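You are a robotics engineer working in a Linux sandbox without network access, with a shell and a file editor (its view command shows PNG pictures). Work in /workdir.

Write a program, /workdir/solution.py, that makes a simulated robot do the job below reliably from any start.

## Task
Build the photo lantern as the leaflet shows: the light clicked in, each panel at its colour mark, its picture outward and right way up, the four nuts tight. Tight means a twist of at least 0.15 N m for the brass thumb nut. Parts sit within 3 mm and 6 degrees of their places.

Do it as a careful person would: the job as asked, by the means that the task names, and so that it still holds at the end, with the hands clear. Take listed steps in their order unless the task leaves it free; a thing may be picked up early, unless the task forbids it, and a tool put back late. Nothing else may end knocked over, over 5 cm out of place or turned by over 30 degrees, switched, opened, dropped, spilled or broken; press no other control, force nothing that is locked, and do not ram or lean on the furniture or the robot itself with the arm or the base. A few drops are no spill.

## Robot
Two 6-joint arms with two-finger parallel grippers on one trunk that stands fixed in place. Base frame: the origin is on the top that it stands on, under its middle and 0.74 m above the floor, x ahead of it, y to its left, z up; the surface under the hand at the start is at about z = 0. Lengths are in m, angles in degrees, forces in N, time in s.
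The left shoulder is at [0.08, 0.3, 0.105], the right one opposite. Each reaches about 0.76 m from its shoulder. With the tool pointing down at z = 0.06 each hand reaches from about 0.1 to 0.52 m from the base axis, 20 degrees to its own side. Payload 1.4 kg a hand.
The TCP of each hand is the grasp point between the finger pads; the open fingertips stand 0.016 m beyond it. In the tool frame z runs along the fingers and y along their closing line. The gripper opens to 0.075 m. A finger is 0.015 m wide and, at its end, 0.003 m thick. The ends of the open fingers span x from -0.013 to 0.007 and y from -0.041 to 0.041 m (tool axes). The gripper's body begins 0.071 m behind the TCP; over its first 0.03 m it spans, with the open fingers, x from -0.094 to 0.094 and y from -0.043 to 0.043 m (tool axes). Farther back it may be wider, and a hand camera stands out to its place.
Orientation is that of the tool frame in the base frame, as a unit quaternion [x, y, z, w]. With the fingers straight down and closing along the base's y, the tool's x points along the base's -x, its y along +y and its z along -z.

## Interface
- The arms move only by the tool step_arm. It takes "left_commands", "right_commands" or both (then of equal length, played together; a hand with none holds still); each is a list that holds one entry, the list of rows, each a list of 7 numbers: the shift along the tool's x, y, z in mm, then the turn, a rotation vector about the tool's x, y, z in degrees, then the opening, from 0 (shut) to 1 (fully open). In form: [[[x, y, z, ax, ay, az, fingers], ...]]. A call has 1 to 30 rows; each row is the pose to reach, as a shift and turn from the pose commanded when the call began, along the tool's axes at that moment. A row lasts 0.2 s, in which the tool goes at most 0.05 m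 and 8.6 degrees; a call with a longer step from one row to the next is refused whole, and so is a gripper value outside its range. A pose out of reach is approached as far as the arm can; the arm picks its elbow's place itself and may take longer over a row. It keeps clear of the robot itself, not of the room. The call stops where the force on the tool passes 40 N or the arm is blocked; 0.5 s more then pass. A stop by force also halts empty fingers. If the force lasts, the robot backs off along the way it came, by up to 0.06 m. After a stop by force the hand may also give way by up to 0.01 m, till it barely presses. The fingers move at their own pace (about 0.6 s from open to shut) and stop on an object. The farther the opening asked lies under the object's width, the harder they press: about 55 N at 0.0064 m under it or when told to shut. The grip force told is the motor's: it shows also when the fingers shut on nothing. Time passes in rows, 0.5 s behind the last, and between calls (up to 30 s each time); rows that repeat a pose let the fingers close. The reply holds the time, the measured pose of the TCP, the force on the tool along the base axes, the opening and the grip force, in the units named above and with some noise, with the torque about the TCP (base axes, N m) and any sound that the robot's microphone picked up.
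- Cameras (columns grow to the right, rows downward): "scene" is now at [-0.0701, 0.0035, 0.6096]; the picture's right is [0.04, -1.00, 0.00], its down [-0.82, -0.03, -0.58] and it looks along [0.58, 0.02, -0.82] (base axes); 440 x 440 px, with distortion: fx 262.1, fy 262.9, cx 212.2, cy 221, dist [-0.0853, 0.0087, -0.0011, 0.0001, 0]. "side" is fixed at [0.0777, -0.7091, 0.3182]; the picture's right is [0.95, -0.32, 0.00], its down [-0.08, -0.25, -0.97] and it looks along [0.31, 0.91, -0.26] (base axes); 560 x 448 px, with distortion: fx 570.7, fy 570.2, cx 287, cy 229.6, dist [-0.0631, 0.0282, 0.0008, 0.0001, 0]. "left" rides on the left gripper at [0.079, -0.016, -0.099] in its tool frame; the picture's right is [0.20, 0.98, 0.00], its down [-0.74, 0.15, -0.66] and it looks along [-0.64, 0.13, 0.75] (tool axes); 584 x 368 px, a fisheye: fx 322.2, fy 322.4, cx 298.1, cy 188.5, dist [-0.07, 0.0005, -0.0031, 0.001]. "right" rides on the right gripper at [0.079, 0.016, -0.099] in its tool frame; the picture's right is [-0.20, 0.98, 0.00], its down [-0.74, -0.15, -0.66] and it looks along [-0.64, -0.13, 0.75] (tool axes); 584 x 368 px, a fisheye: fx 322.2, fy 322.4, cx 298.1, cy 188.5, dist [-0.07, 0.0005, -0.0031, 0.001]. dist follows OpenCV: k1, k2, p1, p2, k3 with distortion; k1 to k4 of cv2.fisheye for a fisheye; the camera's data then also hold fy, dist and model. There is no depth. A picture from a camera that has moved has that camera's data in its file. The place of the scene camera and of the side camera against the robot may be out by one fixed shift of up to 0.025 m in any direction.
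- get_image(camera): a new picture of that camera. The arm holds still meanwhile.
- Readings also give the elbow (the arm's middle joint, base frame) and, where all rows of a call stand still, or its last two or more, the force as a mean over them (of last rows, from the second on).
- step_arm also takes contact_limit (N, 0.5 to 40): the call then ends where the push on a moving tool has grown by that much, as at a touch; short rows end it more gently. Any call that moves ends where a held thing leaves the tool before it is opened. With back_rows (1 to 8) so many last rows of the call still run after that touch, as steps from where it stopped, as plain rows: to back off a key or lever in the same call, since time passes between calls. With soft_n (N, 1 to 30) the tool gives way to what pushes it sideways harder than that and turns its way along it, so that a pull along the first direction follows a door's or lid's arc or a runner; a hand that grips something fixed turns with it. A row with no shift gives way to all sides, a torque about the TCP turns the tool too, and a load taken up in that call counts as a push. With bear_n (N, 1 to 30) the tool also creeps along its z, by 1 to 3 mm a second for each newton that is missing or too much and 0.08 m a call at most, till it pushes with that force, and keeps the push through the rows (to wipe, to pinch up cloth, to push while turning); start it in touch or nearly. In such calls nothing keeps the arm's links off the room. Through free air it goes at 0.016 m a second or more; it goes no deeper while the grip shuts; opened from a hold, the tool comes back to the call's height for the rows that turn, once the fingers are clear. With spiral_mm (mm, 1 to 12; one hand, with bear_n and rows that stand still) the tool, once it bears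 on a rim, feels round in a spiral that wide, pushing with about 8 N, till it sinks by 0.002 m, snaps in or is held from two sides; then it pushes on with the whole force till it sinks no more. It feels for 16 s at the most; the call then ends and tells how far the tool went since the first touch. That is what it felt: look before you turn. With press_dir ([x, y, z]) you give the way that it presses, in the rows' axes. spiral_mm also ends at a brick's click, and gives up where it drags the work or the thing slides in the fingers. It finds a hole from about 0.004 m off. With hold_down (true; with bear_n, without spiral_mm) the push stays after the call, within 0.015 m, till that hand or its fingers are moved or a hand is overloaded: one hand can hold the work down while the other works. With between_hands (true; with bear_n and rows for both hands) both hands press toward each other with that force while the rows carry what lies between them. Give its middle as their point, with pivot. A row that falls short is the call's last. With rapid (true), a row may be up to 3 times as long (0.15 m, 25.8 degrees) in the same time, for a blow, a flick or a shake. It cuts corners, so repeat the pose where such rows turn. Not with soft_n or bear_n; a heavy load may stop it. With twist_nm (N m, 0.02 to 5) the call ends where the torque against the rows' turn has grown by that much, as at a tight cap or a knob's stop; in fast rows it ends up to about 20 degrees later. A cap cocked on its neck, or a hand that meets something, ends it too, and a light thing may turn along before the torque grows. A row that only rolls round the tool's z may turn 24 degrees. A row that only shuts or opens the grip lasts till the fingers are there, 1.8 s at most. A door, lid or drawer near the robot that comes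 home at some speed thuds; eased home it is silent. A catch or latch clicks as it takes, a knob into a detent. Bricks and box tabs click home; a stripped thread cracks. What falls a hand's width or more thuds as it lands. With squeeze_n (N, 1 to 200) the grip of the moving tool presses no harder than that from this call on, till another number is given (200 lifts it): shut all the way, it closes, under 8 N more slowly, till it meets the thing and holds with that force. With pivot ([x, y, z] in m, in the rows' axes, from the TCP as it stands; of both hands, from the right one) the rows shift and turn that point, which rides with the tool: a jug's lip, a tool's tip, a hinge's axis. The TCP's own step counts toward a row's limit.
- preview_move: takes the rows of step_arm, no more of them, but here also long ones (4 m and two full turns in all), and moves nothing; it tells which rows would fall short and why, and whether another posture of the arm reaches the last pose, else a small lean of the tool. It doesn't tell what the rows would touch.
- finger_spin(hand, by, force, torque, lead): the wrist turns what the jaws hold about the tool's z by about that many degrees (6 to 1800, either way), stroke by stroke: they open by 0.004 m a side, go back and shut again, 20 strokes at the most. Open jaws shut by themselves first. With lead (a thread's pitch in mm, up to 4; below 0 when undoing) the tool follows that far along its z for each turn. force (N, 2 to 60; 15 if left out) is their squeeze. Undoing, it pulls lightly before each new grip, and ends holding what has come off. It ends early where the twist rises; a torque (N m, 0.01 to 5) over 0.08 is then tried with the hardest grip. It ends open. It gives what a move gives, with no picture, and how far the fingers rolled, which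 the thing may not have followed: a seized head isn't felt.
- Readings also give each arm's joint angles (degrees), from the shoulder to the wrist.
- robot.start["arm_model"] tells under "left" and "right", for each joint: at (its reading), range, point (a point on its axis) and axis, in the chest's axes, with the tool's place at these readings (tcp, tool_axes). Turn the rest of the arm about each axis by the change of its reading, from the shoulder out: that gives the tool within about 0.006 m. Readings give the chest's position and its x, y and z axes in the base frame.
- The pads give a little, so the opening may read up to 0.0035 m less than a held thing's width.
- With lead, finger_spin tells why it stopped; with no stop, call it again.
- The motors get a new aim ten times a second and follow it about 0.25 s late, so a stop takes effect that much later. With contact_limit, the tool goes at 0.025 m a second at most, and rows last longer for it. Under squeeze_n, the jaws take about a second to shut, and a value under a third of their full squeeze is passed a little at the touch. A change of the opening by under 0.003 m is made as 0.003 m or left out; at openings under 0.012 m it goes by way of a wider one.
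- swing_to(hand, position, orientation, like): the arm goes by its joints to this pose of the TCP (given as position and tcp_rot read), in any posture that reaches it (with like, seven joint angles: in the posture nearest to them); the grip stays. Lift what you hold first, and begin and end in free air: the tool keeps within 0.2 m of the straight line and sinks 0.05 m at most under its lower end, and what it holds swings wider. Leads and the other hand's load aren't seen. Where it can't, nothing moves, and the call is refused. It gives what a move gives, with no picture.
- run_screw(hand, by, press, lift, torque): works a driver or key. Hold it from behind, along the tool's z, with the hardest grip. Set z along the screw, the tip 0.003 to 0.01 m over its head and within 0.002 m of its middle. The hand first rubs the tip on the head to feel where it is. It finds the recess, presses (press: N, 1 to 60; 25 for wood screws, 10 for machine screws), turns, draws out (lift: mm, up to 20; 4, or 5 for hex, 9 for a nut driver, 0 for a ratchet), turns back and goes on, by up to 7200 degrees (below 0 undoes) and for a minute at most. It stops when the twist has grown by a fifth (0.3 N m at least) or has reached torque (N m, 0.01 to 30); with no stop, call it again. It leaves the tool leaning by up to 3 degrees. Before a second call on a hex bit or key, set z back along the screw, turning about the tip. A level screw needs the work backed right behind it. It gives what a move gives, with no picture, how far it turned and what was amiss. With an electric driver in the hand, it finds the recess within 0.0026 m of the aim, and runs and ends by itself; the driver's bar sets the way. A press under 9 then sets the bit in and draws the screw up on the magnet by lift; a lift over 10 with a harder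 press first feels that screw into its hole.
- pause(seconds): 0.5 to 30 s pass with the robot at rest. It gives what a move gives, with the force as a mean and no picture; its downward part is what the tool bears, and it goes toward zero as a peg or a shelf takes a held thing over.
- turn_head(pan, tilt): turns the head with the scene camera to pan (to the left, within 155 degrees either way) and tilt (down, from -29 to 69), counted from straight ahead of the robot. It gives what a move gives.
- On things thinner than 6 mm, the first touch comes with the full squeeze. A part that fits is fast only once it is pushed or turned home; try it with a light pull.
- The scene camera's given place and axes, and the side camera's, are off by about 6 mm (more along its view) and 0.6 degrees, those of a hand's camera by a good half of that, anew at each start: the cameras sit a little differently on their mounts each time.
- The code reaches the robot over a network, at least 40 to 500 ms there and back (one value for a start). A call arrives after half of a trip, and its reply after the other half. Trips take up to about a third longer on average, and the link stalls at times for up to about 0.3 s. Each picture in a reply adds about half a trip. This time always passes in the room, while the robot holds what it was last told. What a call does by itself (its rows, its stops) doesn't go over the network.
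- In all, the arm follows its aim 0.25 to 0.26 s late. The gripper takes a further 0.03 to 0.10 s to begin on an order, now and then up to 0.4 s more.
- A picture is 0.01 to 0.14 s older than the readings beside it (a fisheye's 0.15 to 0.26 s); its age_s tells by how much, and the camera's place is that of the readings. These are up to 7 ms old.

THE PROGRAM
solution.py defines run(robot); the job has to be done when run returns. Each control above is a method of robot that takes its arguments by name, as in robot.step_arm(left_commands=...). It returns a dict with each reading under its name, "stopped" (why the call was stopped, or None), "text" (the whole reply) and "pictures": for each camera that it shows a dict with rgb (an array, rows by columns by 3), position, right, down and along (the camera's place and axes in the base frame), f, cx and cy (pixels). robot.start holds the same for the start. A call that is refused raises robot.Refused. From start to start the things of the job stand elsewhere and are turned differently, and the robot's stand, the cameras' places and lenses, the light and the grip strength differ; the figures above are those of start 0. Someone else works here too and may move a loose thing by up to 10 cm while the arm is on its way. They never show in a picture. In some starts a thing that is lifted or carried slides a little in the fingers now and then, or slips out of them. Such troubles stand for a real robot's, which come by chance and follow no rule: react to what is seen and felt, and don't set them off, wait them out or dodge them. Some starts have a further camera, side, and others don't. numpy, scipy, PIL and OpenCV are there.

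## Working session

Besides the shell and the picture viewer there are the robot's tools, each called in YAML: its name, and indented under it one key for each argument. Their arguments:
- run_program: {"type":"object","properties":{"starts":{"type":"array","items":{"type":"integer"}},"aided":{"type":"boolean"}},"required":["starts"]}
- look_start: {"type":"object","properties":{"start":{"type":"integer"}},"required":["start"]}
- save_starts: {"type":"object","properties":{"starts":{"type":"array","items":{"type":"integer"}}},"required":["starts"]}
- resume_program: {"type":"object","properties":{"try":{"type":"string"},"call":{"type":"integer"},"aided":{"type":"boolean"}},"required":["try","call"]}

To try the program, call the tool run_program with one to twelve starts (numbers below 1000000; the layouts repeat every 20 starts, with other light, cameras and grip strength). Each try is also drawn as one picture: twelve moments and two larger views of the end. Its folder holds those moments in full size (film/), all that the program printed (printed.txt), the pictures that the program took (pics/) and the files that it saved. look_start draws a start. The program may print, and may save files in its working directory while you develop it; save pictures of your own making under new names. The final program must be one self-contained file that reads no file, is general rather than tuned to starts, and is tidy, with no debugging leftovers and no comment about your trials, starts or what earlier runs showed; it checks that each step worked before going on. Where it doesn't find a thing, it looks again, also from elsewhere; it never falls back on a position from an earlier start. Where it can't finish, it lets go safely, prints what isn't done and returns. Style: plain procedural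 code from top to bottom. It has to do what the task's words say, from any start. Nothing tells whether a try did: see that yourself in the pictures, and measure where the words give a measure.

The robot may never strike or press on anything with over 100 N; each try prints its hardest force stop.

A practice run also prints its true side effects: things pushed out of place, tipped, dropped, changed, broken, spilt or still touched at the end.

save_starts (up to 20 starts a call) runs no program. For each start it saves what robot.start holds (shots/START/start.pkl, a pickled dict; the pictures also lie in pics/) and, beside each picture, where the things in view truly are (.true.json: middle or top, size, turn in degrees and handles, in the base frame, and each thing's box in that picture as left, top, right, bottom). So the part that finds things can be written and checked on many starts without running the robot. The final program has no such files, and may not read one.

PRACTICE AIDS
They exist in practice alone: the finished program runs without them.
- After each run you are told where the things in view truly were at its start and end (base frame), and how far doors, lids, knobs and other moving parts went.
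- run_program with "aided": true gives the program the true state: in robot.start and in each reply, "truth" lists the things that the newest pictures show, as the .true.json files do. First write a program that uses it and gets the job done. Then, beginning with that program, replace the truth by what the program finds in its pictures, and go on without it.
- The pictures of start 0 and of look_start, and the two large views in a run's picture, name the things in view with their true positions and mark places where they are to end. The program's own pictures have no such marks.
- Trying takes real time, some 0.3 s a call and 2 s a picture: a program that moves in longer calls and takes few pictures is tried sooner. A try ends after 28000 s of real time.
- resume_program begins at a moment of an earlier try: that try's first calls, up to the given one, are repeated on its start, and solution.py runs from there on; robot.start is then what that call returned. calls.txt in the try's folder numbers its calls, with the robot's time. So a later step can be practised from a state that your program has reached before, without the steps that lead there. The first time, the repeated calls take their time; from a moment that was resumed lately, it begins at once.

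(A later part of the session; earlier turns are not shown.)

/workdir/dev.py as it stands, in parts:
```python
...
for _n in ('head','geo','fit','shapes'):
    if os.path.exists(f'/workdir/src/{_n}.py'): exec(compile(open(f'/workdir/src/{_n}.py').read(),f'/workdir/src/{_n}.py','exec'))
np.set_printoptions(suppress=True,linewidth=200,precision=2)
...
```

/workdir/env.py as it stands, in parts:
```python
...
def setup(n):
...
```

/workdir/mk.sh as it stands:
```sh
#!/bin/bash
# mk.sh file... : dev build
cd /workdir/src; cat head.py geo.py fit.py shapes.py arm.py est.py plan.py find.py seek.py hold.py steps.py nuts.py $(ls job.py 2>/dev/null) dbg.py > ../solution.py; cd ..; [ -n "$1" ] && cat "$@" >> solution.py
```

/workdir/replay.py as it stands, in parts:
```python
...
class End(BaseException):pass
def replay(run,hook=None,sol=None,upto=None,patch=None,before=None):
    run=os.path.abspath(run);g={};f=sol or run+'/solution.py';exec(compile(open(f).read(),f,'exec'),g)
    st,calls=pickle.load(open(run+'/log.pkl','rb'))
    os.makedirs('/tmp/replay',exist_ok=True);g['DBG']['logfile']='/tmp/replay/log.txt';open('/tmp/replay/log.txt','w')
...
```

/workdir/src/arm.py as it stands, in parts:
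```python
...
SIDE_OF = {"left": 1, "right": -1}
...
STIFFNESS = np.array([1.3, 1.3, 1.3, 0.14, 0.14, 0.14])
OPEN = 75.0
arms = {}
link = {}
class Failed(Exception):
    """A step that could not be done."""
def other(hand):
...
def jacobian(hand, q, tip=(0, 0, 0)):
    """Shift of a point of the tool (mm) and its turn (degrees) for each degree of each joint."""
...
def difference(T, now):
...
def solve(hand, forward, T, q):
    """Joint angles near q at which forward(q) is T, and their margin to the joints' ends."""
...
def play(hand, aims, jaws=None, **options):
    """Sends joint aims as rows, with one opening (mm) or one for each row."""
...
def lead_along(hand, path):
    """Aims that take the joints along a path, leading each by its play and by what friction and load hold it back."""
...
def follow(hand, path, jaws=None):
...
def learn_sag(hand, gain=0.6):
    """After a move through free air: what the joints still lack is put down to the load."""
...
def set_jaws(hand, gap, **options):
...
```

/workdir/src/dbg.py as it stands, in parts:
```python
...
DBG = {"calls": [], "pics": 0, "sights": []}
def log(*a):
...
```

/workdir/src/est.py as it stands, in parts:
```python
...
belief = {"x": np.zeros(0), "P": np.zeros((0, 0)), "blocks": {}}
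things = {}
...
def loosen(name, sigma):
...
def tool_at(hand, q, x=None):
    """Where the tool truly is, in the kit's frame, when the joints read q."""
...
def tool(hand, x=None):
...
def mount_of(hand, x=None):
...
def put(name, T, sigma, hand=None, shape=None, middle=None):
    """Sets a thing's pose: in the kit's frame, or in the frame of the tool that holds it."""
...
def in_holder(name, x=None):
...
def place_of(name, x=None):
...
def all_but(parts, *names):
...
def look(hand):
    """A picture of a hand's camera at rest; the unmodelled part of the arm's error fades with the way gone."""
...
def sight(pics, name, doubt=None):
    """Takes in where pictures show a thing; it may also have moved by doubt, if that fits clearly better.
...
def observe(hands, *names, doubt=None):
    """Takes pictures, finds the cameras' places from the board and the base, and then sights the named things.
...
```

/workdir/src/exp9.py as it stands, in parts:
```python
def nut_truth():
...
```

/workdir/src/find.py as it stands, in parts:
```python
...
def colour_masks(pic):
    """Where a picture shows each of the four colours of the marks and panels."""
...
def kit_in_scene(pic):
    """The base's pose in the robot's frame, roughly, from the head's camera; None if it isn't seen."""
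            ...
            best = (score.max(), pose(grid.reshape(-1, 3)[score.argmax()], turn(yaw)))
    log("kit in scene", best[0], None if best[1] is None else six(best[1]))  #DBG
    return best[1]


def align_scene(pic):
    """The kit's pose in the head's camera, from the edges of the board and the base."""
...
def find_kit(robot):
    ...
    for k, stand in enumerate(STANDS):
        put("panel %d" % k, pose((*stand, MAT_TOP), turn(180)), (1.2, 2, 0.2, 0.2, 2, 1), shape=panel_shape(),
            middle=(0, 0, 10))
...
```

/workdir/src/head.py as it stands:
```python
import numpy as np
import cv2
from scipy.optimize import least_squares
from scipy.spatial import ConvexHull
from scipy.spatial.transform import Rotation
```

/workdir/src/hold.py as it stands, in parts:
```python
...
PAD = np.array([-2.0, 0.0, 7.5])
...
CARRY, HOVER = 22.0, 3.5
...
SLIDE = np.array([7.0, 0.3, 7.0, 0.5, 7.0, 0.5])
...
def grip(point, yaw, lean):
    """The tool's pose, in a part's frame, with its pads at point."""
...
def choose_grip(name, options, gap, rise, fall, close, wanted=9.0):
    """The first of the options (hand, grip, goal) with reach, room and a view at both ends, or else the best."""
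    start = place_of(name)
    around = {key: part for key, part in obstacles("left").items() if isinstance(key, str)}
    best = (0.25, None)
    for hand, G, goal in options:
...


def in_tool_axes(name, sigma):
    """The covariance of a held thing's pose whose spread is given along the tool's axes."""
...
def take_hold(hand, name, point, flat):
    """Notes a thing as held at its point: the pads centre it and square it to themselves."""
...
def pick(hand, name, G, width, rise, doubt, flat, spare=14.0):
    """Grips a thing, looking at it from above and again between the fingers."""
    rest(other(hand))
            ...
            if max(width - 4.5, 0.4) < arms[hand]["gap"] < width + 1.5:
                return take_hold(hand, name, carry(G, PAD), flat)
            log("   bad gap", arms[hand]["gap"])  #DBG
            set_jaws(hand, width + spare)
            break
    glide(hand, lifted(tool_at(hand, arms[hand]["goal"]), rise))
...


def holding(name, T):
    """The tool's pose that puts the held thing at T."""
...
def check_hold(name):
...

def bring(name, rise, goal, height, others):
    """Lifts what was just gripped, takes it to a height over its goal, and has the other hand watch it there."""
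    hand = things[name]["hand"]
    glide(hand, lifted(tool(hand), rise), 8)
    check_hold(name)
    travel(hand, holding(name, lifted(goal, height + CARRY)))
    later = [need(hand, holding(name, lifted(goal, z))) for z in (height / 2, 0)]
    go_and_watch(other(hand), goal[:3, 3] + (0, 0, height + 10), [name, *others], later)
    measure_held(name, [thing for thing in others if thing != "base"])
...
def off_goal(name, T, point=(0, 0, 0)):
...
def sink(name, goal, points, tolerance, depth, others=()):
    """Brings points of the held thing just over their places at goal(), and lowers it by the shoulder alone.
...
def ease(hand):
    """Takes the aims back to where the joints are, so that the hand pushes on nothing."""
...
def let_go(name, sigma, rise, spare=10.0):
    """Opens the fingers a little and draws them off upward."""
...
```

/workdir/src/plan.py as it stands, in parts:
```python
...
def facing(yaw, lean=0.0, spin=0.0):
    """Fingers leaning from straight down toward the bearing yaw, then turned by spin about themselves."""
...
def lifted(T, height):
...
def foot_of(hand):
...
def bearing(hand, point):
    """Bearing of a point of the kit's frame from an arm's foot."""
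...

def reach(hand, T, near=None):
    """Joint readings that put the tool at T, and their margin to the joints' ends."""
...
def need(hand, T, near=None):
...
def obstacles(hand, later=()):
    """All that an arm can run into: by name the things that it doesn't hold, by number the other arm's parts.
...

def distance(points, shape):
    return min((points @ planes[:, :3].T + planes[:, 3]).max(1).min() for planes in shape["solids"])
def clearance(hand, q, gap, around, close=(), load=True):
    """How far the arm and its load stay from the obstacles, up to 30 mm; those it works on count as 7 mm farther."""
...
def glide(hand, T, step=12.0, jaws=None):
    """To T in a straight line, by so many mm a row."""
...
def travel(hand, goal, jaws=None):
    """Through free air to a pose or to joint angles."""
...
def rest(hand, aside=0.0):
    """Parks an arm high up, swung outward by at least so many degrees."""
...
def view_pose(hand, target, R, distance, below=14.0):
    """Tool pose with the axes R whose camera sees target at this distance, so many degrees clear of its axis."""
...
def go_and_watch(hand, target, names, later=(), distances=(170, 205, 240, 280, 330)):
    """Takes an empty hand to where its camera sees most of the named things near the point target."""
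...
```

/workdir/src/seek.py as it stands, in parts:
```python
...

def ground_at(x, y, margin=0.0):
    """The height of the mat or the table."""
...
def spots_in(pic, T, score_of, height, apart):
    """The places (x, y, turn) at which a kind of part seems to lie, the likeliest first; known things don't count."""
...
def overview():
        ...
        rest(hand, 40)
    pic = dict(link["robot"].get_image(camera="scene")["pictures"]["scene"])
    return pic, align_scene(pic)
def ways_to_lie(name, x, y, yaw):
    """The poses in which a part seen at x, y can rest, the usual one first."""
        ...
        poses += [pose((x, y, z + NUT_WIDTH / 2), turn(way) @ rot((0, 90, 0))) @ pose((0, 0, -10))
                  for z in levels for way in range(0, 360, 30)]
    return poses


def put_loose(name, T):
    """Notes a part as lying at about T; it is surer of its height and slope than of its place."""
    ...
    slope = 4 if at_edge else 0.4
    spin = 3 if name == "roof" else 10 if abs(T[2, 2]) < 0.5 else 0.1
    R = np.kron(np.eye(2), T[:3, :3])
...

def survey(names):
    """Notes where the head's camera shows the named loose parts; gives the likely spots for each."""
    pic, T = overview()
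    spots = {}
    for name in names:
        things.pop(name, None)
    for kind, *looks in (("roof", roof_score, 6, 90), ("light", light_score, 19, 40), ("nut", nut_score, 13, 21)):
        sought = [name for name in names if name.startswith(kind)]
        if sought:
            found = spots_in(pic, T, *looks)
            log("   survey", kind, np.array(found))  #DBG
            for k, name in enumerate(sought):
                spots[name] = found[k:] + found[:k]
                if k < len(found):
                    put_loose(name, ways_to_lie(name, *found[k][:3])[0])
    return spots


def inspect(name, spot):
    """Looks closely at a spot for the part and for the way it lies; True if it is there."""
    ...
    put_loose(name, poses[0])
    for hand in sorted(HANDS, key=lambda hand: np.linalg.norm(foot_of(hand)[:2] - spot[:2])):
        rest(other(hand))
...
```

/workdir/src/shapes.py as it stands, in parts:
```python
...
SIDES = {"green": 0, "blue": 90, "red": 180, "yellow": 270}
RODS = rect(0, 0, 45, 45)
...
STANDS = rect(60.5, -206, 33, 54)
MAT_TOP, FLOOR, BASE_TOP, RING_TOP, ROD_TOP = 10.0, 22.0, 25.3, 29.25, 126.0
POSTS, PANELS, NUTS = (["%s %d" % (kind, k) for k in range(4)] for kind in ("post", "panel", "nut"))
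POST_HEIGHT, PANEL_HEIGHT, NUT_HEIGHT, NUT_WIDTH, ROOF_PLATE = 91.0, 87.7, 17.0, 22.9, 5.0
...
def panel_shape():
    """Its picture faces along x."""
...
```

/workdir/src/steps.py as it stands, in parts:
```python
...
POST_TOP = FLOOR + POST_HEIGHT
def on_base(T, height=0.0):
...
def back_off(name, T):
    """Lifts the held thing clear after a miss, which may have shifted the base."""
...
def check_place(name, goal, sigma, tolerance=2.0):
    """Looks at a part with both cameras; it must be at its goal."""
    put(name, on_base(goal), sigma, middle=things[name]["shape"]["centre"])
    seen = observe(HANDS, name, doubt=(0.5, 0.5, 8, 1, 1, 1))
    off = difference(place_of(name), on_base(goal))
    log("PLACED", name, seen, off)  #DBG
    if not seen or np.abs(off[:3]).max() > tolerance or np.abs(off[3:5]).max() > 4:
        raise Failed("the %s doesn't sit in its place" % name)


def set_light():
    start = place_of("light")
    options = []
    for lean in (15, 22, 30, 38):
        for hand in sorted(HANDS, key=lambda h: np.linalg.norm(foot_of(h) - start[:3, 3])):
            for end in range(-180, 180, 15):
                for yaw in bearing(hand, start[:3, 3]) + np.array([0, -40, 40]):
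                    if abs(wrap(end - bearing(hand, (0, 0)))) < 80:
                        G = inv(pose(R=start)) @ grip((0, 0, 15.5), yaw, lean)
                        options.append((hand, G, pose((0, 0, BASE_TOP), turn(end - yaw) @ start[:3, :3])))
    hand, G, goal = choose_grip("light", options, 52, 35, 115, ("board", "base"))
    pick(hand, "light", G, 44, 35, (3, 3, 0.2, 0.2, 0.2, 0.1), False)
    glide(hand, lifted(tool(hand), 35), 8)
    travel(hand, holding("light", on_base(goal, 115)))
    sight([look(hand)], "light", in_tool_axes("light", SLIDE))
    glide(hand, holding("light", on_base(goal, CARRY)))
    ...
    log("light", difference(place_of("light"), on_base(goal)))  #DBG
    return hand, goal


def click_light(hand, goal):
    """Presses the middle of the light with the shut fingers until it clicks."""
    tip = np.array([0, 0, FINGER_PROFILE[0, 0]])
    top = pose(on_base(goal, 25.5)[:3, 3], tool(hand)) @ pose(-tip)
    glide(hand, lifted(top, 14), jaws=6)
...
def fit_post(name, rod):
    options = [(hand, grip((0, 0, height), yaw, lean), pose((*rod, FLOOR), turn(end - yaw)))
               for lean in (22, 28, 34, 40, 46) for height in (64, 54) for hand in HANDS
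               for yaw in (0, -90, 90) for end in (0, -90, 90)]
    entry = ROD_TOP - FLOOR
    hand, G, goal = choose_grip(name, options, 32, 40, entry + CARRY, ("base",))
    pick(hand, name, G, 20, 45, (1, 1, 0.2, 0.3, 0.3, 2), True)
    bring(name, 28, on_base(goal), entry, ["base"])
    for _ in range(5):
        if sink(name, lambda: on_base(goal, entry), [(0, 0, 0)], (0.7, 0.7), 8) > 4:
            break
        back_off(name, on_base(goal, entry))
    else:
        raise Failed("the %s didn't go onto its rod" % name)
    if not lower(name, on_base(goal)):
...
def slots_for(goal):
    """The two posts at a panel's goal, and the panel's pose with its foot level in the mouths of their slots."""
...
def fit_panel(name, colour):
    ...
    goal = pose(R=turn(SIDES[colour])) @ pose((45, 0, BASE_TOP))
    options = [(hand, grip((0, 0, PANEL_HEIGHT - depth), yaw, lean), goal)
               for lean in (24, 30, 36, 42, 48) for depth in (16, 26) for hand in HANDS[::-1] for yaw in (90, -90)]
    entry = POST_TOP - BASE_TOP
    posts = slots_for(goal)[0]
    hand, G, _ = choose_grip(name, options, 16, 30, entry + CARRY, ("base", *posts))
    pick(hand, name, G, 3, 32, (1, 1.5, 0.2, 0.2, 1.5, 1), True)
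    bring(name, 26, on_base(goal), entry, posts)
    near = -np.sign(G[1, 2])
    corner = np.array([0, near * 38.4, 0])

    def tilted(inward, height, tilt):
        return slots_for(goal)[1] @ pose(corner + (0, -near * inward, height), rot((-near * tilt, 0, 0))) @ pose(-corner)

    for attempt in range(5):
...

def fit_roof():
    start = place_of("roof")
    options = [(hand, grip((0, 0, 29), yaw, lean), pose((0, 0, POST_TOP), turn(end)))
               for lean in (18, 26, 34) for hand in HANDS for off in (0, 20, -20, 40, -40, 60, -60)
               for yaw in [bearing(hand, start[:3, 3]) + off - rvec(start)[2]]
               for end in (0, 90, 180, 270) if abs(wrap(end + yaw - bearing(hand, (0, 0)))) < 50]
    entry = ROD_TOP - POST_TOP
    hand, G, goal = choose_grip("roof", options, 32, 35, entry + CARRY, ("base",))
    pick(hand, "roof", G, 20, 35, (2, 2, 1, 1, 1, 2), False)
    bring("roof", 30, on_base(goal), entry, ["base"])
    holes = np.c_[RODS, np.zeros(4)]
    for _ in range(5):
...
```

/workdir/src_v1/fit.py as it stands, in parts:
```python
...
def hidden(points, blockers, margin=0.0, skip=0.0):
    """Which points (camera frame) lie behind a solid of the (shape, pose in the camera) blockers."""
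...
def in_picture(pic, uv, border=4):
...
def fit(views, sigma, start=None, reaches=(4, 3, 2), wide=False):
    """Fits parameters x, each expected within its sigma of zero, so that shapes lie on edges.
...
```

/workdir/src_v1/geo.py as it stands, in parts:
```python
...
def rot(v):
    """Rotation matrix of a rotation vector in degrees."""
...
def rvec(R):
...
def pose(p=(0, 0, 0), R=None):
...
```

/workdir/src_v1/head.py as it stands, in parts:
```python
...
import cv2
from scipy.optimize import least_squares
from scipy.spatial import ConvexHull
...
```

```bash
cd /workdir && df -h /workdir | tail -1; du -sh runs; du -sh runs/014_start4/* | sort -h | tail -4; nproc; free -m
cat > src/nuts.py <<'E'
# ---------------------------------------------------------------- the nuts

KNURL = np.array([0, 0, 14.0])
ROOF_TOP = POST_TOP + ROOF_PLATE
PITCH = 0.8


def tilt_of(T):
    return np.degrees(np.arccos(np.clip(T[2, 2], -1, 1)))


def heading(way):
    return np.degrees(np.arctan2(way[1], way[0]))


def free_spots(name, hand):
    """Places on the mat, on a hand's own side, with room round them."""
    around = [part for key, part in fixtures().items() if key not in (name, "board", "room")]
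    spots = [np.array([x, y * SIDE_OF[hand], MAT_TOP]) for x in (-25, -55, -85) for y in (165, 135, 200, 240)]
    return [spot for spot in spots
            if min(distance(carry(inv(T), [spot + (0, 0, 10)]), shape) for shape, T in around) > 32][:4]


def resting(name, R, spot):
    """The pose, with the axes R, in which a part touches the ground at spot."""
    shape = things[name]["shape"]
    return pose(spot - (*(R @ shape["centre"])[:2], (shape["points"] @ R[2]).min()), R)


def tipping_grips(name, hand, point, change, leans):
    """Ways to take a round part and set it on a free spot with its axis tipped upward by change."""
    start = place_of(name)
    if 25 < tilt_of(start) < 155:
        yaws = [(heading(-start[:3, 2]), -1), (heading(start[:3, 2]), 1)]
    else:
        yaws = [(bearing(hand, point) + off, way) for off in (0, 30, -30, 60, -60, 90, -90) for way in (-1, 1)]
    options = []
    for spot in free_spots(name, hand):
        for middle in leans:
            for yaw, way in yaws:
                G = inv(start) @ grip(point, yaw, middle - way * change / 2)
                for off in (0, 30, -30):
                    R = facing(bearing(hand, spot) + off, middle + way * change / 2) @ G[:3, :3].T
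                    options.append((hand, G, resting(name, R, spot)))
    return options


def set_down(name, goal):
    """Puts the held part on the mat, going on downward till it must have touched."""
    hand = things[name]["hand"]
    travel(hand, holding(name, lifted(goal, 25)))
    check_hold(name)
    observe([hand], name, doubt=in_tool_axes(name, SLIDE))
    goal = resting(name, place_of(name)[:3, :3], np.array([*carry(goal, things[name]["shape"]["centre"])[:2], MAT_TOP]))
    glide(hand, holding(name, lifted(goal, 7)), 6)
    learn_sag(hand, 1.0)
    glide(hand, holding(name, lifted(goal, -4)), 2.5)
    log("   set down", difference(place_of(name), goal), arms[hand]["force"])  #DBG
    let_go(name, (2, 2, 1, 1, 1, 1), 30, 16)
    return carry(goal, things[name]["shape"]["centre"])


def right_nut(name):
    """Tips a nut upward by up to a quarter turn, or else lays it where that can be done."""
    start = place_of(name)
    tilt = tilt_of(start)
    change = tilt - 90 if tilt > 135 else tilt
    point = carry(start, (0, 0, 13)) + (0, 0, 3.5 if tilt < 135 else 2)
    options = [option for part, leans in ((change - 6, (7, 4)), (change - 15, (7, 12, 2)), (0, (22, 32, 42, -12)))
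               for hand in nearest_hands(point) for option in tipping_grips(name, hand, point, max(part, 0), leans)]
    hand, G, goal = choose_grip(name, options, 36, 30, 25, ("board", "room"), 8.0)
    pick(hand, name, G, NUT_WIDTH, 30, (2, 2, 0.3, 0.3, 0.3, 0.1), False)
    spot = set_down(name, goal)
    if not inspect(name, (*spot[:2], 0)):
        raise Failed("the %s isn't where it was set down" % name)


def at_rod(rod, height, yaw, lean):
    """The tool's pose with its pads on the knurl of a nut whose foot is at this height on a rod."""
    return on_base(pose((*rod, height))) @ grip(KNURL, yaw, lean)


def widest_sweep(hand, name, rod):
    """The first and the last (bearing, lean) of the longest stroke that a hand can make round a rod."""
    around = {key: part for key, part in fixtures().items() if key != name}
    best = []
    for lean in (24, 30, 18, 36, 42):
        stroke = []
        for yaw in bearing(hand, rod) + np.arange(80, -81, -10):
            q, margin = reach(hand, at_rod(rod, ROOF_TOP + 2, yaw, lean))
            free = margin > 4 and clearance(hand, q, NUT_WIDTH + 10, around, ("roof", "base"), False) > 9
            stroke = stroke + [np.array([yaw, lean])] if free else []
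            best = max(best, stroke, key=len)
    if len(best) < 5:
        raise Failed("the %s hand has no room to turn the %s" % (hand, name))
    return best[0], best[-1]


def arc(hand, rod, height, first, last, step, near):
    path = []
    for yaw, lean in np.linspace(first, last, int(np.linalg.norm(last - first) / step) + 2)[1:]:
        near = need(hand, at_rod(rod, height, yaw, lean), near)
        path.append(near)
    return path


def stance(hand):
    """The bearing and the lean of a hand's fingers."""
    T = tool_at(hand, arms[hand]["goal"])
    ahead = np.cross(T[:3, 1], (0, 0, 1))
    return np.array([heading(ahead), np.degrees(np.arctan2(T[:3, 2] @ ahead, -T[2, 2]))])


def stroke(hand, rod, height, first, last):
    """Opens the fingers, swings them back round the rod to first, grips and turns to last."""
    here = [arms[hand]["goal"]] * 2
    now = first + wrap(stance(hand) - first)
    back = arc(hand, rod, height, now, first, 17, here[0])
    forth = arc(hand, rod, height, first, last, 14, back[-1])
    jaws = [NUT_WIDTH + 10] * (len(here + back) + 1) + [NUT_WIDTH - 4.5] * (len(forth) + 2)
    play(hand, lead_along(hand, here + back + back[-1:] * 3 + forth), jaws, rapid=True)


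def set_nut(name, rod):
    """Sets a nut on its rod and starts it on the thread; gives the hand that did so."""
    if not things[name]["hand"]:
        for _ in range(5):
            if tilt_of(place_of(name)) > 25:
                right_nut(name)
        start = place_of(name)
        options = [(hand, grip(KNURL, yaw, lean), pose((*rod, ROOF_TOP), turn(bearing(hand, rod) + end - yaw)))
                   for lean in (24, 30, 36, 42) for hand in nearest_hands(start[:3, 3]) for end in (25, 0)
                   for off in (0, 20, -20, 40, -40, 60, -60, 90, -90)
                   for yaw in [bearing(hand, start[:3, 3]) + off - rvec(start)[2]]]
        hand, G, things[name]["goal"] = choose_grip(name, options, 36, 30, 8 + CARRY, ("base", "board", "roof"))
        pick(hand, name, G, NUT_WIDTH, 30, (2, 2, 0.3, 0.3, 0.3, 0.1), False)
    hand, goal = things[name]["hand"], things[name]["goal"]
    entry = ROD_TOP - ROOF_TOP
    first, last = widest_sweep(hand, name, rod)
    later = [reach(hand, at_rod(rod, ROOF_TOP, *between))[0] for between in np.linspace(first, last, 5)]
    bring(name, on_base(goal), entry, ["base", "roof"], later)
    for _ in range(5):
        if sink(name, lambda: on_base(goal, entry), [(0, 0, 0)], (0.6, 0.6), 7) > 2:
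            break
        back_off(name, on_base(goal, entry))
    else:
        raise Failed("the %s didn't go onto its rod" % name)
    height = place_of(name)[2, 3]
    path = [arms[hand]["goal"]]
    for angle in range(6, 61, 6):
        q, margin = reach(hand, holding(name, on_base(pose((*rod, height - 3), turn(-angle) @ goal[:3, :3]))), path[-1])
        if margin < 2:
            break
        path.append(q)
    follow(hand, path)
    ease(hand)
    put(name, on_base(pose((*rod, height))), (0.5, 0.5, 1, 1, 1, 0.1))
    set_jaws(hand, NUT_WIDTH + 10)
    return hand, first, last


def nut_height(name, hand):
    """How far a nut on its rod stands over the roof, seen by the other hand's camera."""
    loosen(name, (0.2, 0.2, 0.7, 0.2, 0.2, 0.1))
    if not observe([other(hand)], name, "roof"):
        log("   nut not seen")  #DBG
    return (inv(place_of("roof")) @ place_of(name))[2, 3] - ROOF_PLATE


def fit_nut(name, rod):
    hand, first, last = set_nut(name, rod)
    log("sweep", hand, first, last, nut_height(name, hand), nut_truth())  #DBG
    twists = []
    for n in range(40):
        try:
            stroke(hand, rod, max(place_of(name)[2, 3] - 1.5, ROOF_TOP), first, last)
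        except Failed:
            log("   stroke stopped")  #DBG
            continue
        twists.append(arms[hand]["torque"][2])
        log_stroke(hand, n)  #DBG
        things[name]["pose"] = lifted(things[name]["pose"], -PITCH * (first - last)[0] / 360)
        if twists[-1] - np.median(twists[:5]) > 0.2 or n % 4 == 3:
            height = nut_height(name, hand)
            log("   height", height)  #DBG
            if twists[-1] - np.median(twists[:5]) > 0.2 and height < 1:
                break
    else:
        raise Failed("the %s didn't get tight" % name)
    after_tight(name, hand, rod, first, last)  #DBG
    ease(hand)
    set_jaws(hand, NUT_WIDTH + 12)
    glide(hand, lifted(tool(hand), 24), 8)


E
python3 - <<'E'
import re
def sub(f,a,b,n=1):
    s=open('/workdir/src/'+f).read();assert s.count(a)>=1,(f,a);open('/workdir/src/'+f,'w').write(s.replace(a,b) if n==0 else s.replace(a,b,n))
sub('plan.py','''def distance(points, shape):''','''def fixtures():
    """The things that no hand holds."""
    return {name: (thing["shape"], place_of(name)) for name, thing in things.items() if not thing["hand"]}


def distance(points, shape):''')
sub('plan.py','''def reach(hand, T, near=None):''','''def nearest_hands(point):
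    return sorted(HANDS, key=lambda hand: np.linalg.norm(foot_of(hand)[:2] - point[:2]))


def reach(hand, T, near=None):''')
sub('hold.py','''    around = {key: part for key, part in obstacles("left").items() if isinstance(key, str)}
''','''    around = fixtures()
''')
sub('hold.py','''                return take_hold(hand, name, carry(G, PAD), flat)
''','''                take_hold(hand, name, carry(G, PAD), flat)
                glide(hand, lifted(tool(hand), min(rise, 28)), 8)
                return check_hold(name)
''')
sub('hold.py','''"""Grips a thing, looking at it from above and again between the fingers."""''','''"""Grips and lifts a thing, looking at it from above and again between the fingers."""''')
sub('hold.py','''def bring(name, rise, goal, height, others):
    """Lifts what was just gripped, takes it to a height over its goal, and has the other hand watch it there."""
    hand = things[name]["hand"]
    glide(hand, lifted(tool(hand), rise), 8)
    check_hold(name)
    travel(hand, holding(name, lifted(goal, height + CARRY)))
    later = [need(hand, holding(name, lifted(goal, z))) for z in (height / 2, 0)]
''','''def bring(name, goal, height, others, later=()):
    """Takes the held thing to a height over its goal, and has the other hand watch it there."""
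    hand = things[name]["hand"]
    if np.linalg.norm(off_goal(name, goal)[:2]) < 12:
        glide(hand, holding(name, lifted(goal, height + CARRY)), 7)
    else:
        travel(hand, holding(name, lifted(goal, height + CARRY)))
    check_hold(name)
    later = [*later, *(need(hand, holding(name, lifted(goal, z))) for z in (height / 2, 0))]
''')
sub('seek.py','''sorted(HANDS, key=lambda hand: np.linalg.norm(foot_of(hand)[:2] - spot[:2]))''','nearest_hands(spot)')
sub('seek.py','''                  for z in levels for way in range(0, 360, 30)]
''','''                  for z in levels for way in range(0, 360, 30)]
        poses += [pose((x, y, z + 11.4), turn(way) @ rot((0, 52.5, 0))) @ pose((0, 0, -10.9))
                  for z in levels for way in range(0, 360, 30)]
''')
sub('seek.py','10 if abs(T[2, 2]) < 0.5 else','10 if abs(T[2, 2]) < 0.8 else')
sub('steps.py','''    """Looks at a part with both cameras; it must be at its goal."""
    put(name, on_base(goal), sigma, middle=things[name]["shape"]["centre"])
    seen = observe(HANDS, name, doubt=(0.5, 0.5, 8, 1, 1, 1))
    off = difference(place_of(name), on_base(goal))
    log("PLACED", name, seen, off)  #DBG
    if not seen or np.abs(off[:3]).max() > tolerance or np.abs(off[3:5]).max() > 4:
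        raise Failed("the %s doesn't sit in its place" % name)
''','''    """Looks at a part with both cameras, from other places too if need be; it must be at its goal."""
    middle = things[name]["shape"]["centre"]
    for hand in (None, *nearest_hands(goal[:3, 3])):
        put(name, on_base(goal), sigma, middle=middle)
        if hand:
            rest(other(hand))
            go_and_watch(hand, carry(on_base(goal), 1.7 * middle), [name])
        seen = observe([hand] if hand else HANDS, name, doubt=(0.5, 0.5, 8, 1, 1, 1))
        off = difference(place_of(name), on_base(goal))
        log("PLACED", name, seen, off)  #DBG
        if seen and np.abs(off[:3]).max() < tolerance and np.abs(off[3:5]).max() < 4:
            return
    raise Failed("the %s doesn't sit in its place" % name)
''')
sub('steps.py','''def set_light():
    start = place_of("light")
    options = []
    for lean in (15, 22, 30, 38):
        for hand in sorted(HANDS, key=lambda h: np.linalg.norm(foot_of(h) - start[:3, 3])):
            for end in range(-180, 180, 15):
                for yaw in bearing(hand, start[:3, 3]) + np.array([0, -40, 40]):
                    if abs(wrap(end - bearing(hand, (0, 0)))) < 80:
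                        G = inv(pose(R=start)) @ grip((0, 0, 15.5), yaw, lean)
                        options.append((hand, G, pose((0, 0, BASE_TOP), turn(end - yaw) @ start[:3, :3])))
    hand, G, goal = choose_grip("light", options, 52, 35, 115, ("board", "base"))
    pick(hand, "light", G, 44, 35, (3, 3, 0.2, 0.2, 0.2, 0.1), False)
    glide(hand, lifted(tool(hand), 35), 8)
    travel(hand, holding("light", on_base(goal, 115)))
''','''def fit_light(name):
    if not things[name]["hand"]:
        start = place_of(name)
        options = [(hand, inv(pose(R=start)) @ grip((0, 0, 15.5), yaw, lean),
                    pose((0, 0, BASE_TOP), turn(end - yaw) @ start[:3, :3]))
                   for lean in (15, 22, 30, 38) for hand in nearest_hands(start[:3, 3]) for end in range(-180, 180, 15)
                   for yaw in bearing(hand, start[:3, 3]) + np.array([0, -40, 40])
                   if abs(wrap(end - bearing(hand, (0, 0)))) < 80]
        hand, G, things[name]["goal"] = choose_grip(name, options, 52, 35, 115, ("board", "base"))
        pick(hand, name, G, 44, 35, (3, 3, 0.2, 0.2, 0.2, 0.1), False)
    hand, goal = things[name]["hand"], things[name]["goal"]
    travel(hand, holding("light", on_base(goal, 115)))
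    check_hold(name)
''')
sub('steps.py','''    return hand, goal


def click_light''','''    click_light(hand, goal)


def click_light''')
sub('steps.py','''    options = [(hand, grip((0, 0, height), yaw, lean), pose((*rod, FLOOR), turn(end - yaw)))
               for lean in (22, 28, 34, 40, 46) for height in (64, 54) for hand in HANDS
               for yaw in (0, -90, 90) for end in (0, -90, 90)]
    entry = ROD_TOP - FLOOR
    hand, G, goal = choose_grip(name, options, 32, 40, entry + CARRY, ("base",))
    pick(hand, name, G, 20, 45, (1, 1, 0.2, 0.3, 0.3, 2), True)
    bring(name, 28, on_base(goal), entry, ["base"])
''','''    entry = ROD_TOP - FLOOR
    if not things[name]["hand"]:
        options = [(hand, grip((0, 0, height), yaw, lean), pose((*rod, FLOOR), turn(end - yaw)))
                   for lean in (22, 28, 34, 40, 46) for height in (64, 54) for hand in HANDS
                   for yaw in (0, -90, 90) for end in (0, -90, 90)]
        hand, G, things[name]["goal"] = choose_grip(name, options, 32, 40, entry + CARRY, ("base",))
        pick(hand, name, G, 20, 45, (1, 1, 0.2, 0.3, 0.3, 2), True)
    goal = things[name]["goal"]
    bring(name, on_base(goal), entry, ["base"])
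''')
sub('steps.py','''    options = [(hand, grip((0, 0, PANEL_HEIGHT - depth), yaw, lean), goal)
               for lean in (24, 30, 36, 42, 48) for depth in (16, 26) for hand in HANDS[::-1] for yaw in (90, -90)]
    entry = POST_TOP - BASE_TOP
    posts = slots_for(goal)[0]
    hand, G, _ = choose_grip(name, options, 16, 30, entry + CARRY, ("base", *posts))
    pick(hand, name, G, 3, 32, (1, 1.5, 0.2, 0.2, 1.5, 1), True)
    bring(name, 26, on_base(goal), entry, posts)
    near = -np.sign(G[1, 2])
''','''    entry = POST_TOP - BASE_TOP
    posts = slots_for(goal)[0]
    if not things[name]["hand"]:
        options = [(hand, grip((0, 0, PANEL_HEIGHT - depth), yaw, lean), goal)
                   for lean in (24, 30, 36, 42, 48) for depth in (16, 26) for hand in HANDS[::-1] for yaw in (90, -90)]
        hand, G, _ = choose_grip(name, options, 16, 30, entry + CARRY, ("base", *posts))
        pick(hand, name, G, 3, 32, (1, 1.5, 0.2, 0.2, 1.5, 1), True)
    hand = things[name]["hand"]
    bring(name, on_base(goal), entry, posts)
    near = -np.sign(in_holder(name)[2, 1])
''')
sub('steps.py','''def fit_roof():
    start = place_of("roof")
    options = [(hand, grip((0, 0, 29), yaw, lean), pose((0, 0, POST_TOP), turn(end)))
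               for lean in (18, 26, 34) for hand in HANDS for off in (0, 20, -20, 40, -40, 60, -60)
               for yaw in [bearing(hand, start[:3, 3]) + off - rvec(start)[2]]
               for end in (0, 90, 180, 270) if abs(wrap(end + yaw - bearing(hand, (0, 0)))) < 50]
    entry = ROD_TOP - POST_TOP
    hand, G, goal = choose_grip("roof", options, 32, 35, entry + CARRY, ("base",))
    pick(hand, "roof", G, 20, 35, (2, 2, 1, 1, 1, 2), False)
    bring("roof", 30, on_base(goal), entry, ["base"])
''','''def fit_roof(name):
    entry = ROD_TOP - POST_TOP
    if not things[name]["hand"]:
        start = place_of(name)
        options = [(hand, grip((0, 0, 29), yaw, lean), pose((0, 0, POST_TOP), turn(end)))
                   for lean in (18, 26, 34) for hand in HANDS for off in (0, 20, -20, 40, -40, 60, -60)
                   for yaw in [bearing(hand, start[:3, 3]) + off - rvec(start)[2]]
                   for end in (0, 90, 180, 270) if abs(wrap(end + yaw - bearing(hand, (0, 0)))) < 50]
        hand, G, things[name]["goal"] = choose_grip(name, options, 32, 35, entry + CARRY, ("base",))
        pick(hand, name, G, 20, 35, (2, 2, 1, 1, 1, 2), False)
    goal = things[name]["goal"]
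    bring(name, on_base(goal), entry, ["base"])
''')
E
```

```text
/dev/vda        252G  2.4G   79G   3% /
885M	runs
1.2M	runs/014_start4/film.png
2.2M	runs/014_start4/film
29M	runs/014_start4/pics
79M	runs/014_start4/log.pkl
2
               total        used        free      shared  buff/cache   available
Mem:            3984         265        3796          13          91        3718
Swap:              0           0           0
```

```bash
cd /workdir && python3 - <<'E'
def sub(f,a,b,n=1):
    s=open('/workdir/src/'+f).read();assert s.count(a)>=1,(f,a);open('/workdir/src/'+f,'w').write(s.replace(a,b) if n==0 else s.replace(a,b,n))
sub('seek.py','''def survey(names):
    """Notes where the head's camera shows the named loose parts; gives the likely spots for each."""
    pic, T = overview()
    spots = {}
    for name in names:
        things.pop(name, None)
    for kind, *looks in (("roof", roof_score, 6, 90), ("light", light_score, 19, 40), ("nut", nut_score, 13, 21)):
        sought = [name for name in names if name.startswith(kind)]
        if sought:
            found = spots_in(pic, T, *looks)
            log("   survey", kind, np.array(found))  #DBG
            for k, name in enumerate(sought):
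                spots[name] = found[k:] + found[:k]
                if k < len(found):
                    put_loose(name, ways_to_lie(name, *found[k][:3])[0])
    return spots
''','''def kind_of(name):
    return name.split()[0]


def survey(names):
    """Notes where the head's camera shows the named loose parts; gives the likely spots for each kind."""
    pic, T = overview()
    spots = {}
    for name in names:
        things.pop(name, None)
    for kind, looks in LOOKS.items():
        sought = [name for name in names if kind_of(name) == kind]
        if sought:
            spots[kind] = spots_in(pic, T, *looks)
            log("   survey", kind, np.array(spots[kind]))  #DBG
            for name, spot in zip(sought, spots[kind]):
                put_loose(name, ways_to_lie(name, *spot[:3])[0])
    return spots
''')
sub('seek.py','''def ground_at(''','''# For each kind of loose part: its score, the height of what is seen of it, and its least distance to another.
LOOKS = {"roof": (roof_score, 6, 90), "light": (light_score, 19, 40), "nut": (nut_score, 13, 21)}


def ground_at(''')
open('/workdir/src/seek.py','a').write('''def view_from(hand, target):
    """A picture of the table round target from a hand's camera, with the kit's pose in it; None if out of reach."""
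    rest(other(hand))
    for lean, away in ((12, 270), (25, 290), (40, 310), (55, 330)):
        try:
            travel(hand, view_pose(hand, target, facing(bearing(hand, target), lean), away), OPEN)
        except Failed:
            continue
        pic = look(hand)
        sight([pic], "board")
        return pic, inv(tool(hand) @ mount_of(hand))


def locate(name, loose):
    """Finds a part among the loose ones: with the head's camera, or else with the hands' from all round."""
    kind = kind_of(name)
    for target in (None, (-60, -170), (-60, 170), (70, -130), (70, 130), (-30, -330), (-30, 330), (-140, 0)):
        if target is None:
            spots = survey([name] + [part for part in loose if part != name])[kind]
        else:
            things.pop(name, None)
            view = view_from(nearest_hands(target)[0], np.array([*target, MAT_TOP]))
            spots = spots_in(*view, *LOOKS[kind]) if view else []
        for spot in spots[:4]:
            for part in loose:
                if kind_of(part) == kind and part in things and np.hypot(*(place_of(part)[:2, 3] - spot[:2])) < 12:
                    del things[part]
            if inspect(name, spot):
                return
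    things.pop(name, None)
    raise Failed("the %s wasn't found" % name)


def panels_by_colour():
    """Tells the panels apart with the head's camera and, while a doubt is left, with the hands'."""
    face = np.array([(0, y, z) for y in np.linspace(-36, 36, 19) for z in np.linspace(20, 85, 17)])
    counts = np.zeros((len(PANELS), len(SIDES)))
    for target in (None, (60, -150, 60), (60, -260, 60)):
        view = overview() if target is None else view_from("right", np.array(target))
        if view:
            pic, T = view
            masks = colour_masks(pic)
            parts = {name: (shape, T @ place) for name, (shape, place) in fixtures().items() if name != "room"}
            for k, name in enumerate(PANELS):
                points = carry(parts[name][1], face)
                uv = project(pic, points)
                shown = in_picture(pic, uv) & ~hidden(points, all_but(parts, name), margin=2)
                counts[k] += [sample(masks[colour], uv[None])[0, shown].sum() for colour in SIDES]
        shares = counts / (counts.sum(1, keepdims=True) + 15)
        log("panel colours", shares.ravel())  #DBG
        colours_found = linear_sum_assignment(-shares)[1]
        if np.sort(shares[range(len(PANELS)), colours_found])[1] > 0.55:
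            return {list(SIDES)[k]: name for k, name in zip(colours_found, PANELS)}
    raise Failed("the panels' colours couldn't be told apart")


''')
sub('head.py','from scipy.optimize import least_squares','from scipy.optimize import linear_sum_assignment')
open('/workdir/src/job.py','w').write('''# ---------------------------------------------------------------- the job

def regroup(name):
    """After a failure: keeps a part that is still held, or else opens the fingers and draws them off."""
    hand = things[name]["hand"] if name in things else None
    if hand:
        try:
            check_hold(name)
            loosen(name, in_tool_axes(name, SLIDE / 3))
        except Failed:
            log("LOST", name)  #DBG
            put(name, place_of(name), np.full(6, 5.0))
            if kind_of(name) not in LOOKS:
                raise


def do_step(name, loose, fit, *where):
    """Fits a part; after a failure it looks for the part anew and tries again."""
    for attempt in range(4):
        try:
            if name in loose and not (name in things and things[name]["hand"]):
                locate(name, loose)
            fit(name, *where)
            checkpoint(name.replace(" ", ""))  #DBG
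            if name in loose:
                loose.remove(name)
            return
        except Failed as trouble:
            log("FAILED", trouble)  #DBG
            if attempt == 3:
                raise
            regroup(name)


def build(robot, left):
    """Goes through the leaflet, striking from the list left what is done."""
    find_kit(robot)
    checkpoint("kit")  #DBG
    loose = ["light", "roof", *NUTS]
    panels = panels_by_colour()
    steps = [("light", fit_light)]
    steps += [(POSTS[k], fit_post, RODS[rod]) for k, rod in ((1, 3), (2, 0), (0, 2), (3, 1))]
    steps += [(panels[colour], fit_panel, colour) for colour in ("blue", "green", "yellow", "red")]
    steps += [("roof", fit_roof)] + [(name, fit_nut, RODS[rod]) for name, rod in zip(NUTS, (0, 3, 1, 2))]
    steps = dev_steps(steps)  #DBG
    for name, fit, *where in steps:
        do_step(name, loose, fit, *where)
        left.pop(0)
    for hand in HANDS:
        rest(hand)


''')
E
grep -n least_squares src/*.py
cat > src/dbg.py <<'E'
import pickle, os, time
np.set_printoptions(suppress=True, linewidth=220, precision=2)
DBG = {"n": 0, "last": None, "truth": None, "time": 0}
def log(*a):
    with open(DBG.get("logfile", "log.txt"), "a") as f: print(f"[{DBG['n']+DBG.get('first',0)}]", *a, file=f)
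def log_reply(hand, reply):
    extra = [l for l in reply["text"].split("\n") if l and not l.startswith(("time", "left_", "right_", "chest", "head", "left joints", "right joints"))]
    if extra: log("   TEXT", extra)
def log_pic(pic):
    pic["n"] = DBG["n"] + DBG.get("first", 0)
def log_sight(name, views, z, L, share, count, good):
    log("   sight", "".join(v[0]["hand"][0] for v in views), name, "ok" if good else "BAD", f"{share:.2f} {count} z2={z@z:.1f}", (L @ z)[:6].round(1))
    for view in views:
        if "hook" in DBG: DBG["hook"](view[0], name, view, z, good)
def truth(word):
    return [o for o in DBG["truth"] or link["robot"].start.get("truth", []) if word in o["name"]]
def nut_truth():
    return [(o['centre'][2], o.get('yaw'), o.get('tilt')) for o in truth('nut') if o['centre'][2] > .09] + [(o['centre'][:2], o['yaw']) for o in truth('lantern base')]
def log_stroke(hand, n):
    A, r = arms[hand], DBG["last"]
    u = np.linalg.solve(jacobian(hand, A["q"], PAD), (0, 0, 0, 0, 0, 1.0)); lag = A["aim"] - A["sag"] - A["q"]
    log("   stroke", n, "tz", A["torque"][2], "work %.2f" % (lag * STIFFNESS @ u), "lag6 %.2f" % lag[5], "F", A["force"], r[hand + "_gripper_force"], "gap %.1f" % A["gap"], [o.get('yaw') for o in truth('nut') if o['centre'][2] > .09])
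def after_tight(*a): pass
def dev_steps(steps): return steps
class Recorder:
    def __init__(s, robot):
        s.r = robot; s.start = robot.start; s.Refused = robot.Refused
        if "hook" not in DBG: pickle.dump(dict(robot.start), open("log.pkl", "wb"))
    def __getattr__(s, k):
        def call(**kw):
            r = getattr(s.r, k)(**kw); DBG["n"] += 1
            if "time" in r: DBG["last"] = r; DBG["time"] = r["time"]
            if r.get("truth"): DBG["truth"] = r["truth"]
            if "hook" not in DBG:
                with open("log.pkl", "ab") as f: pickle.dump((k, kw, r), f)
            return r
        return call
def checkpoint(tag):
    log("CHECKPOINT", tag, "t", DBG["time"], "cpu %.0f" % time.process_time(), time.strftime("%H:%M"))
    if "hook" in DBG: return
    pickle.dump(dict(arms=arms, belief=belief, things=things, link={k: v for k, v in link.items() if k not in ("robot", "reply")}, n=DBG["n"] + DBG.get("first", 0)), open(f"cp_{tag}.pkl", "wb"))
def restore(robot, path):
    c = pickle.load(open(path, "rb")); arms.update(c["arms"]); belief.update(c["belief"]); things.update(c["things"]); link.update(c["link"]); link["robot"] = robot; DBG["first"] = c["n"]
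def main(robot):
    build(robot, [0] * 20)
def run(robot):
    rec = Recorder(robot); link["robot"] = rec
    try: main(rec); log("FINISHED", DBG["time"])
    except BaseException as e:
        import traceback; log(traceback.format_exc()); print("ENDED", repr(e)[:200])
E
python3 - <<'E'
s=open('/workdir/replay.py').read()
s=s.replace("def replay(","""def load(run):
    f=open(run+'/log.pkl','rb');st=pickle.load(f);calls=[]
    if isinstance(st,tuple):return st
    while True:
        try:calls.append(pickle.load(f))
        except Exception:return st,calls
def replay(""").replace("st,calls=pickle.load(open(run+'/log.pkl','rb'))","st,calls=load(run)")
open('/workdir/replay.py','w').write(s)
E
./mk.sh; cat > t23.py <<'E'
exec(open('env.py').read())
DBG['logfile']='/dev/stdout'
for n in range(20):
    st=setup(n)
    for k, stand in enumerate(STANDS):
        put("panel %d" % k, pose((*stand, MAT_TOP), turn(180)), (1.2, 2, 0.2, 0.2, 2, 1), shape=panel_shape(), middle=(0, 0, 10))
    pic=dict(st['pictures']['scene']);link['kit in scene']=kit_in_scene(pic)
    overview=lambda:(pic,align_scene(pic));view_from=lambda *a:None
    DBG['logfile']='/tmp/l.txt';open('/tmp/l.txt','w')
    try:r=panels_by_colour()
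    except Failed as e:r=e
    print(n,r,[l for l in open('/tmp/l.txt') if 'colours' in l][0][18:].strip())
E
OMP_NUM_THREADS=1 python3 t23.py
```

```text
0 {'blue': 'panel 0', 'yellow': 'panel 1', 'green': 'panel 2', 'red': 'panel 3'} [0.   0.92 0.   0.   0.   0.   0.   0.92 0.93 0.   0.   0.   0.   0.   0.88 0.  ]
1 {'blue': 'panel 0', 'yellow': 'panel 1', 'green': 'panel 2', 'red': 'panel 3'} [0.   0.91 0.   0.   0.   0.   0.   0.92 0.93 0.   0.   0.   0.   0.   0.9  0.  ]
2 {'blue': 'panel 0', 'yellow': 'panel 1', 'green': 'panel 2', 'red': 'panel 3'} [0.   0.92 0.   0.   0.   0.   0.   0.92 0.94 0.   0.   0.   0.   0.   0.88 0.  ]
3 {'blue': 'panel 0', 'yellow': 'panel 1', 'green': 'panel 2', 'red': 'panel 3'} [0.   0.93 0.   0.   0.   0.   0.   0.92 0.93 0.   0.   0.   0.   0.   0.91 0.  ]
4 {'blue': 'panel 0', 'yellow': 'panel 1', 'green': 'panel 2', 'red': 'panel 3'} [0.   0.91 0.   0.   0.   0.   0.   0.92 0.93 0.   0.   0.   0.   0.   0.91 0.  ]
5 {'blue': 'panel 0', 'yellow': 'panel 1', 'green': 'panel 2', 'red': 'panel 3'} [0.   0.92 0.   0.   0.   0.   0.   0.92 0.93 0.   0.   0.   0.   0.   0.9  0.  ]
6 {'blue': 'panel 0', 'yellow': 'panel 1', 'green': 'panel 2', 'red': 'panel 3'} [0.   0.92 0.   0.   0.   0.   0.   0.92 0.93 0.   0.   0.   0.   0.   0.83 0.  ]
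7 {'blue': 'panel 0', 'yellow': 'panel 1', 'green': 'panel 2', 'red': 'panel 3'} [0.   0.92 0.   0.   0.   0.   0.   0.92 0.94 0.   0.   0.   0.   0.   0.91 0.  ]
8 {'blue': 'panel 0', 'yellow': 'panel 1', 'green': 'panel 2', 'red': 'panel 3'} [0.   0.91 0.   0.   0.   0.   0.   0.92 0.92 0.   0.   0.01 0.   0.   0.87 0.  ]
9 {'blue': 'panel 0', 'yellow': 'panel 1', 'green': 'panel 2', 'red': 'panel 3'} [0.   0.92 0.   0.   0.   0.   0.   0.91 0.94 0.   0.   0.   0.   0.   0.89 0.  ]
10 {'blue': 'panel 0', 'yellow': 'panel 1', 'green': 'panel 2', 'red': 'panel 3'} [0.   0.91 0.   0.01 0.   0.   0.   0.91 0.94 0.   0.   0.   0.   0.   0.89 0.  ]
11 {'blue': 'panel 0', 'yellow': 'panel 1', 'green': 'panel 2', 'red': 'panel 3'} [0.   0.92 0.   0.   0.   0.   0.   0.92 0.94 0.   0.   0.   0.   0.   0.88 0.  ]
12 {'blue': 'panel 0', 'yellow': 'panel 1', 'green': 'panel 2', 'red': 'panel 3'} [0.   0.92 0.   0.   0.   0.   0.   0.92 0.93 0.   0.   0.   0.   0.   0.89 0.  ]
13 {'blue': 'panel 0', 'yellow': 'panel 1', 'green': 'panel 2', 'red': 'panel 3'} [0.   0.93 0.   0.   0.   0.   0.   0.9  0.93 0.   0.   0.   0.   0.   0.91 0.  ]
14 {'blue': 'panel 0', 'yellow': 'panel 1', 'green': 'panel 2', 'red': 'panel 3'} [0.   0.92 0.   0.   0.   0.   0.   0.92 0.93 0.   0.   0.   0.   0.   0.88 0.  ]
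15 {'blue': 'panel 0', 'yellow': 'panel 1', 'green': 'panel 2', 'red': 'panel 3'} [0.   0.92 0.   0.   0.   0.   0.   0.91 0.94 0.   0.   0.   0.   0.   0.84 0.  ]
16 {'blue': 'panel 0', 'yellow': 'panel 1', 'green': 'panel 2', 'red': 'panel 3'} [0.   0.91 0.   0.   0.   0.   0.   0.92 0.93 0.   0.   0.   0.   0.   0.89 0.  ]
17 {'blue': 'panel 0', 'yellow': 'panel 1', 'green': 'panel 2', 'red': 'panel 3'} [0.   0.92 0.   0.   0.   0.   0.   0.92 0.94 0.   0.   0.   0.   0.   0.87 0.  ]
18 {'blue': 'panel 0', 'yellow': 'panel 1', 'green': 'panel 2', 'red': 'panel 3'} [0.   0.91 0.   0.   0.   0.   0.   0.92 0.93 0.   0.   0.   0.   0.   0.88 0.  ]
19 {'blue': 'panel 0', 'yellow': 'panel 1', 'green': 'panel 2', 'red': 'panel 3'} [0.   0.92 0.   0.   0.   0.   0.   0.91 0.94 0.   0.   0.   0.   0.   0.88 0.  ]
```

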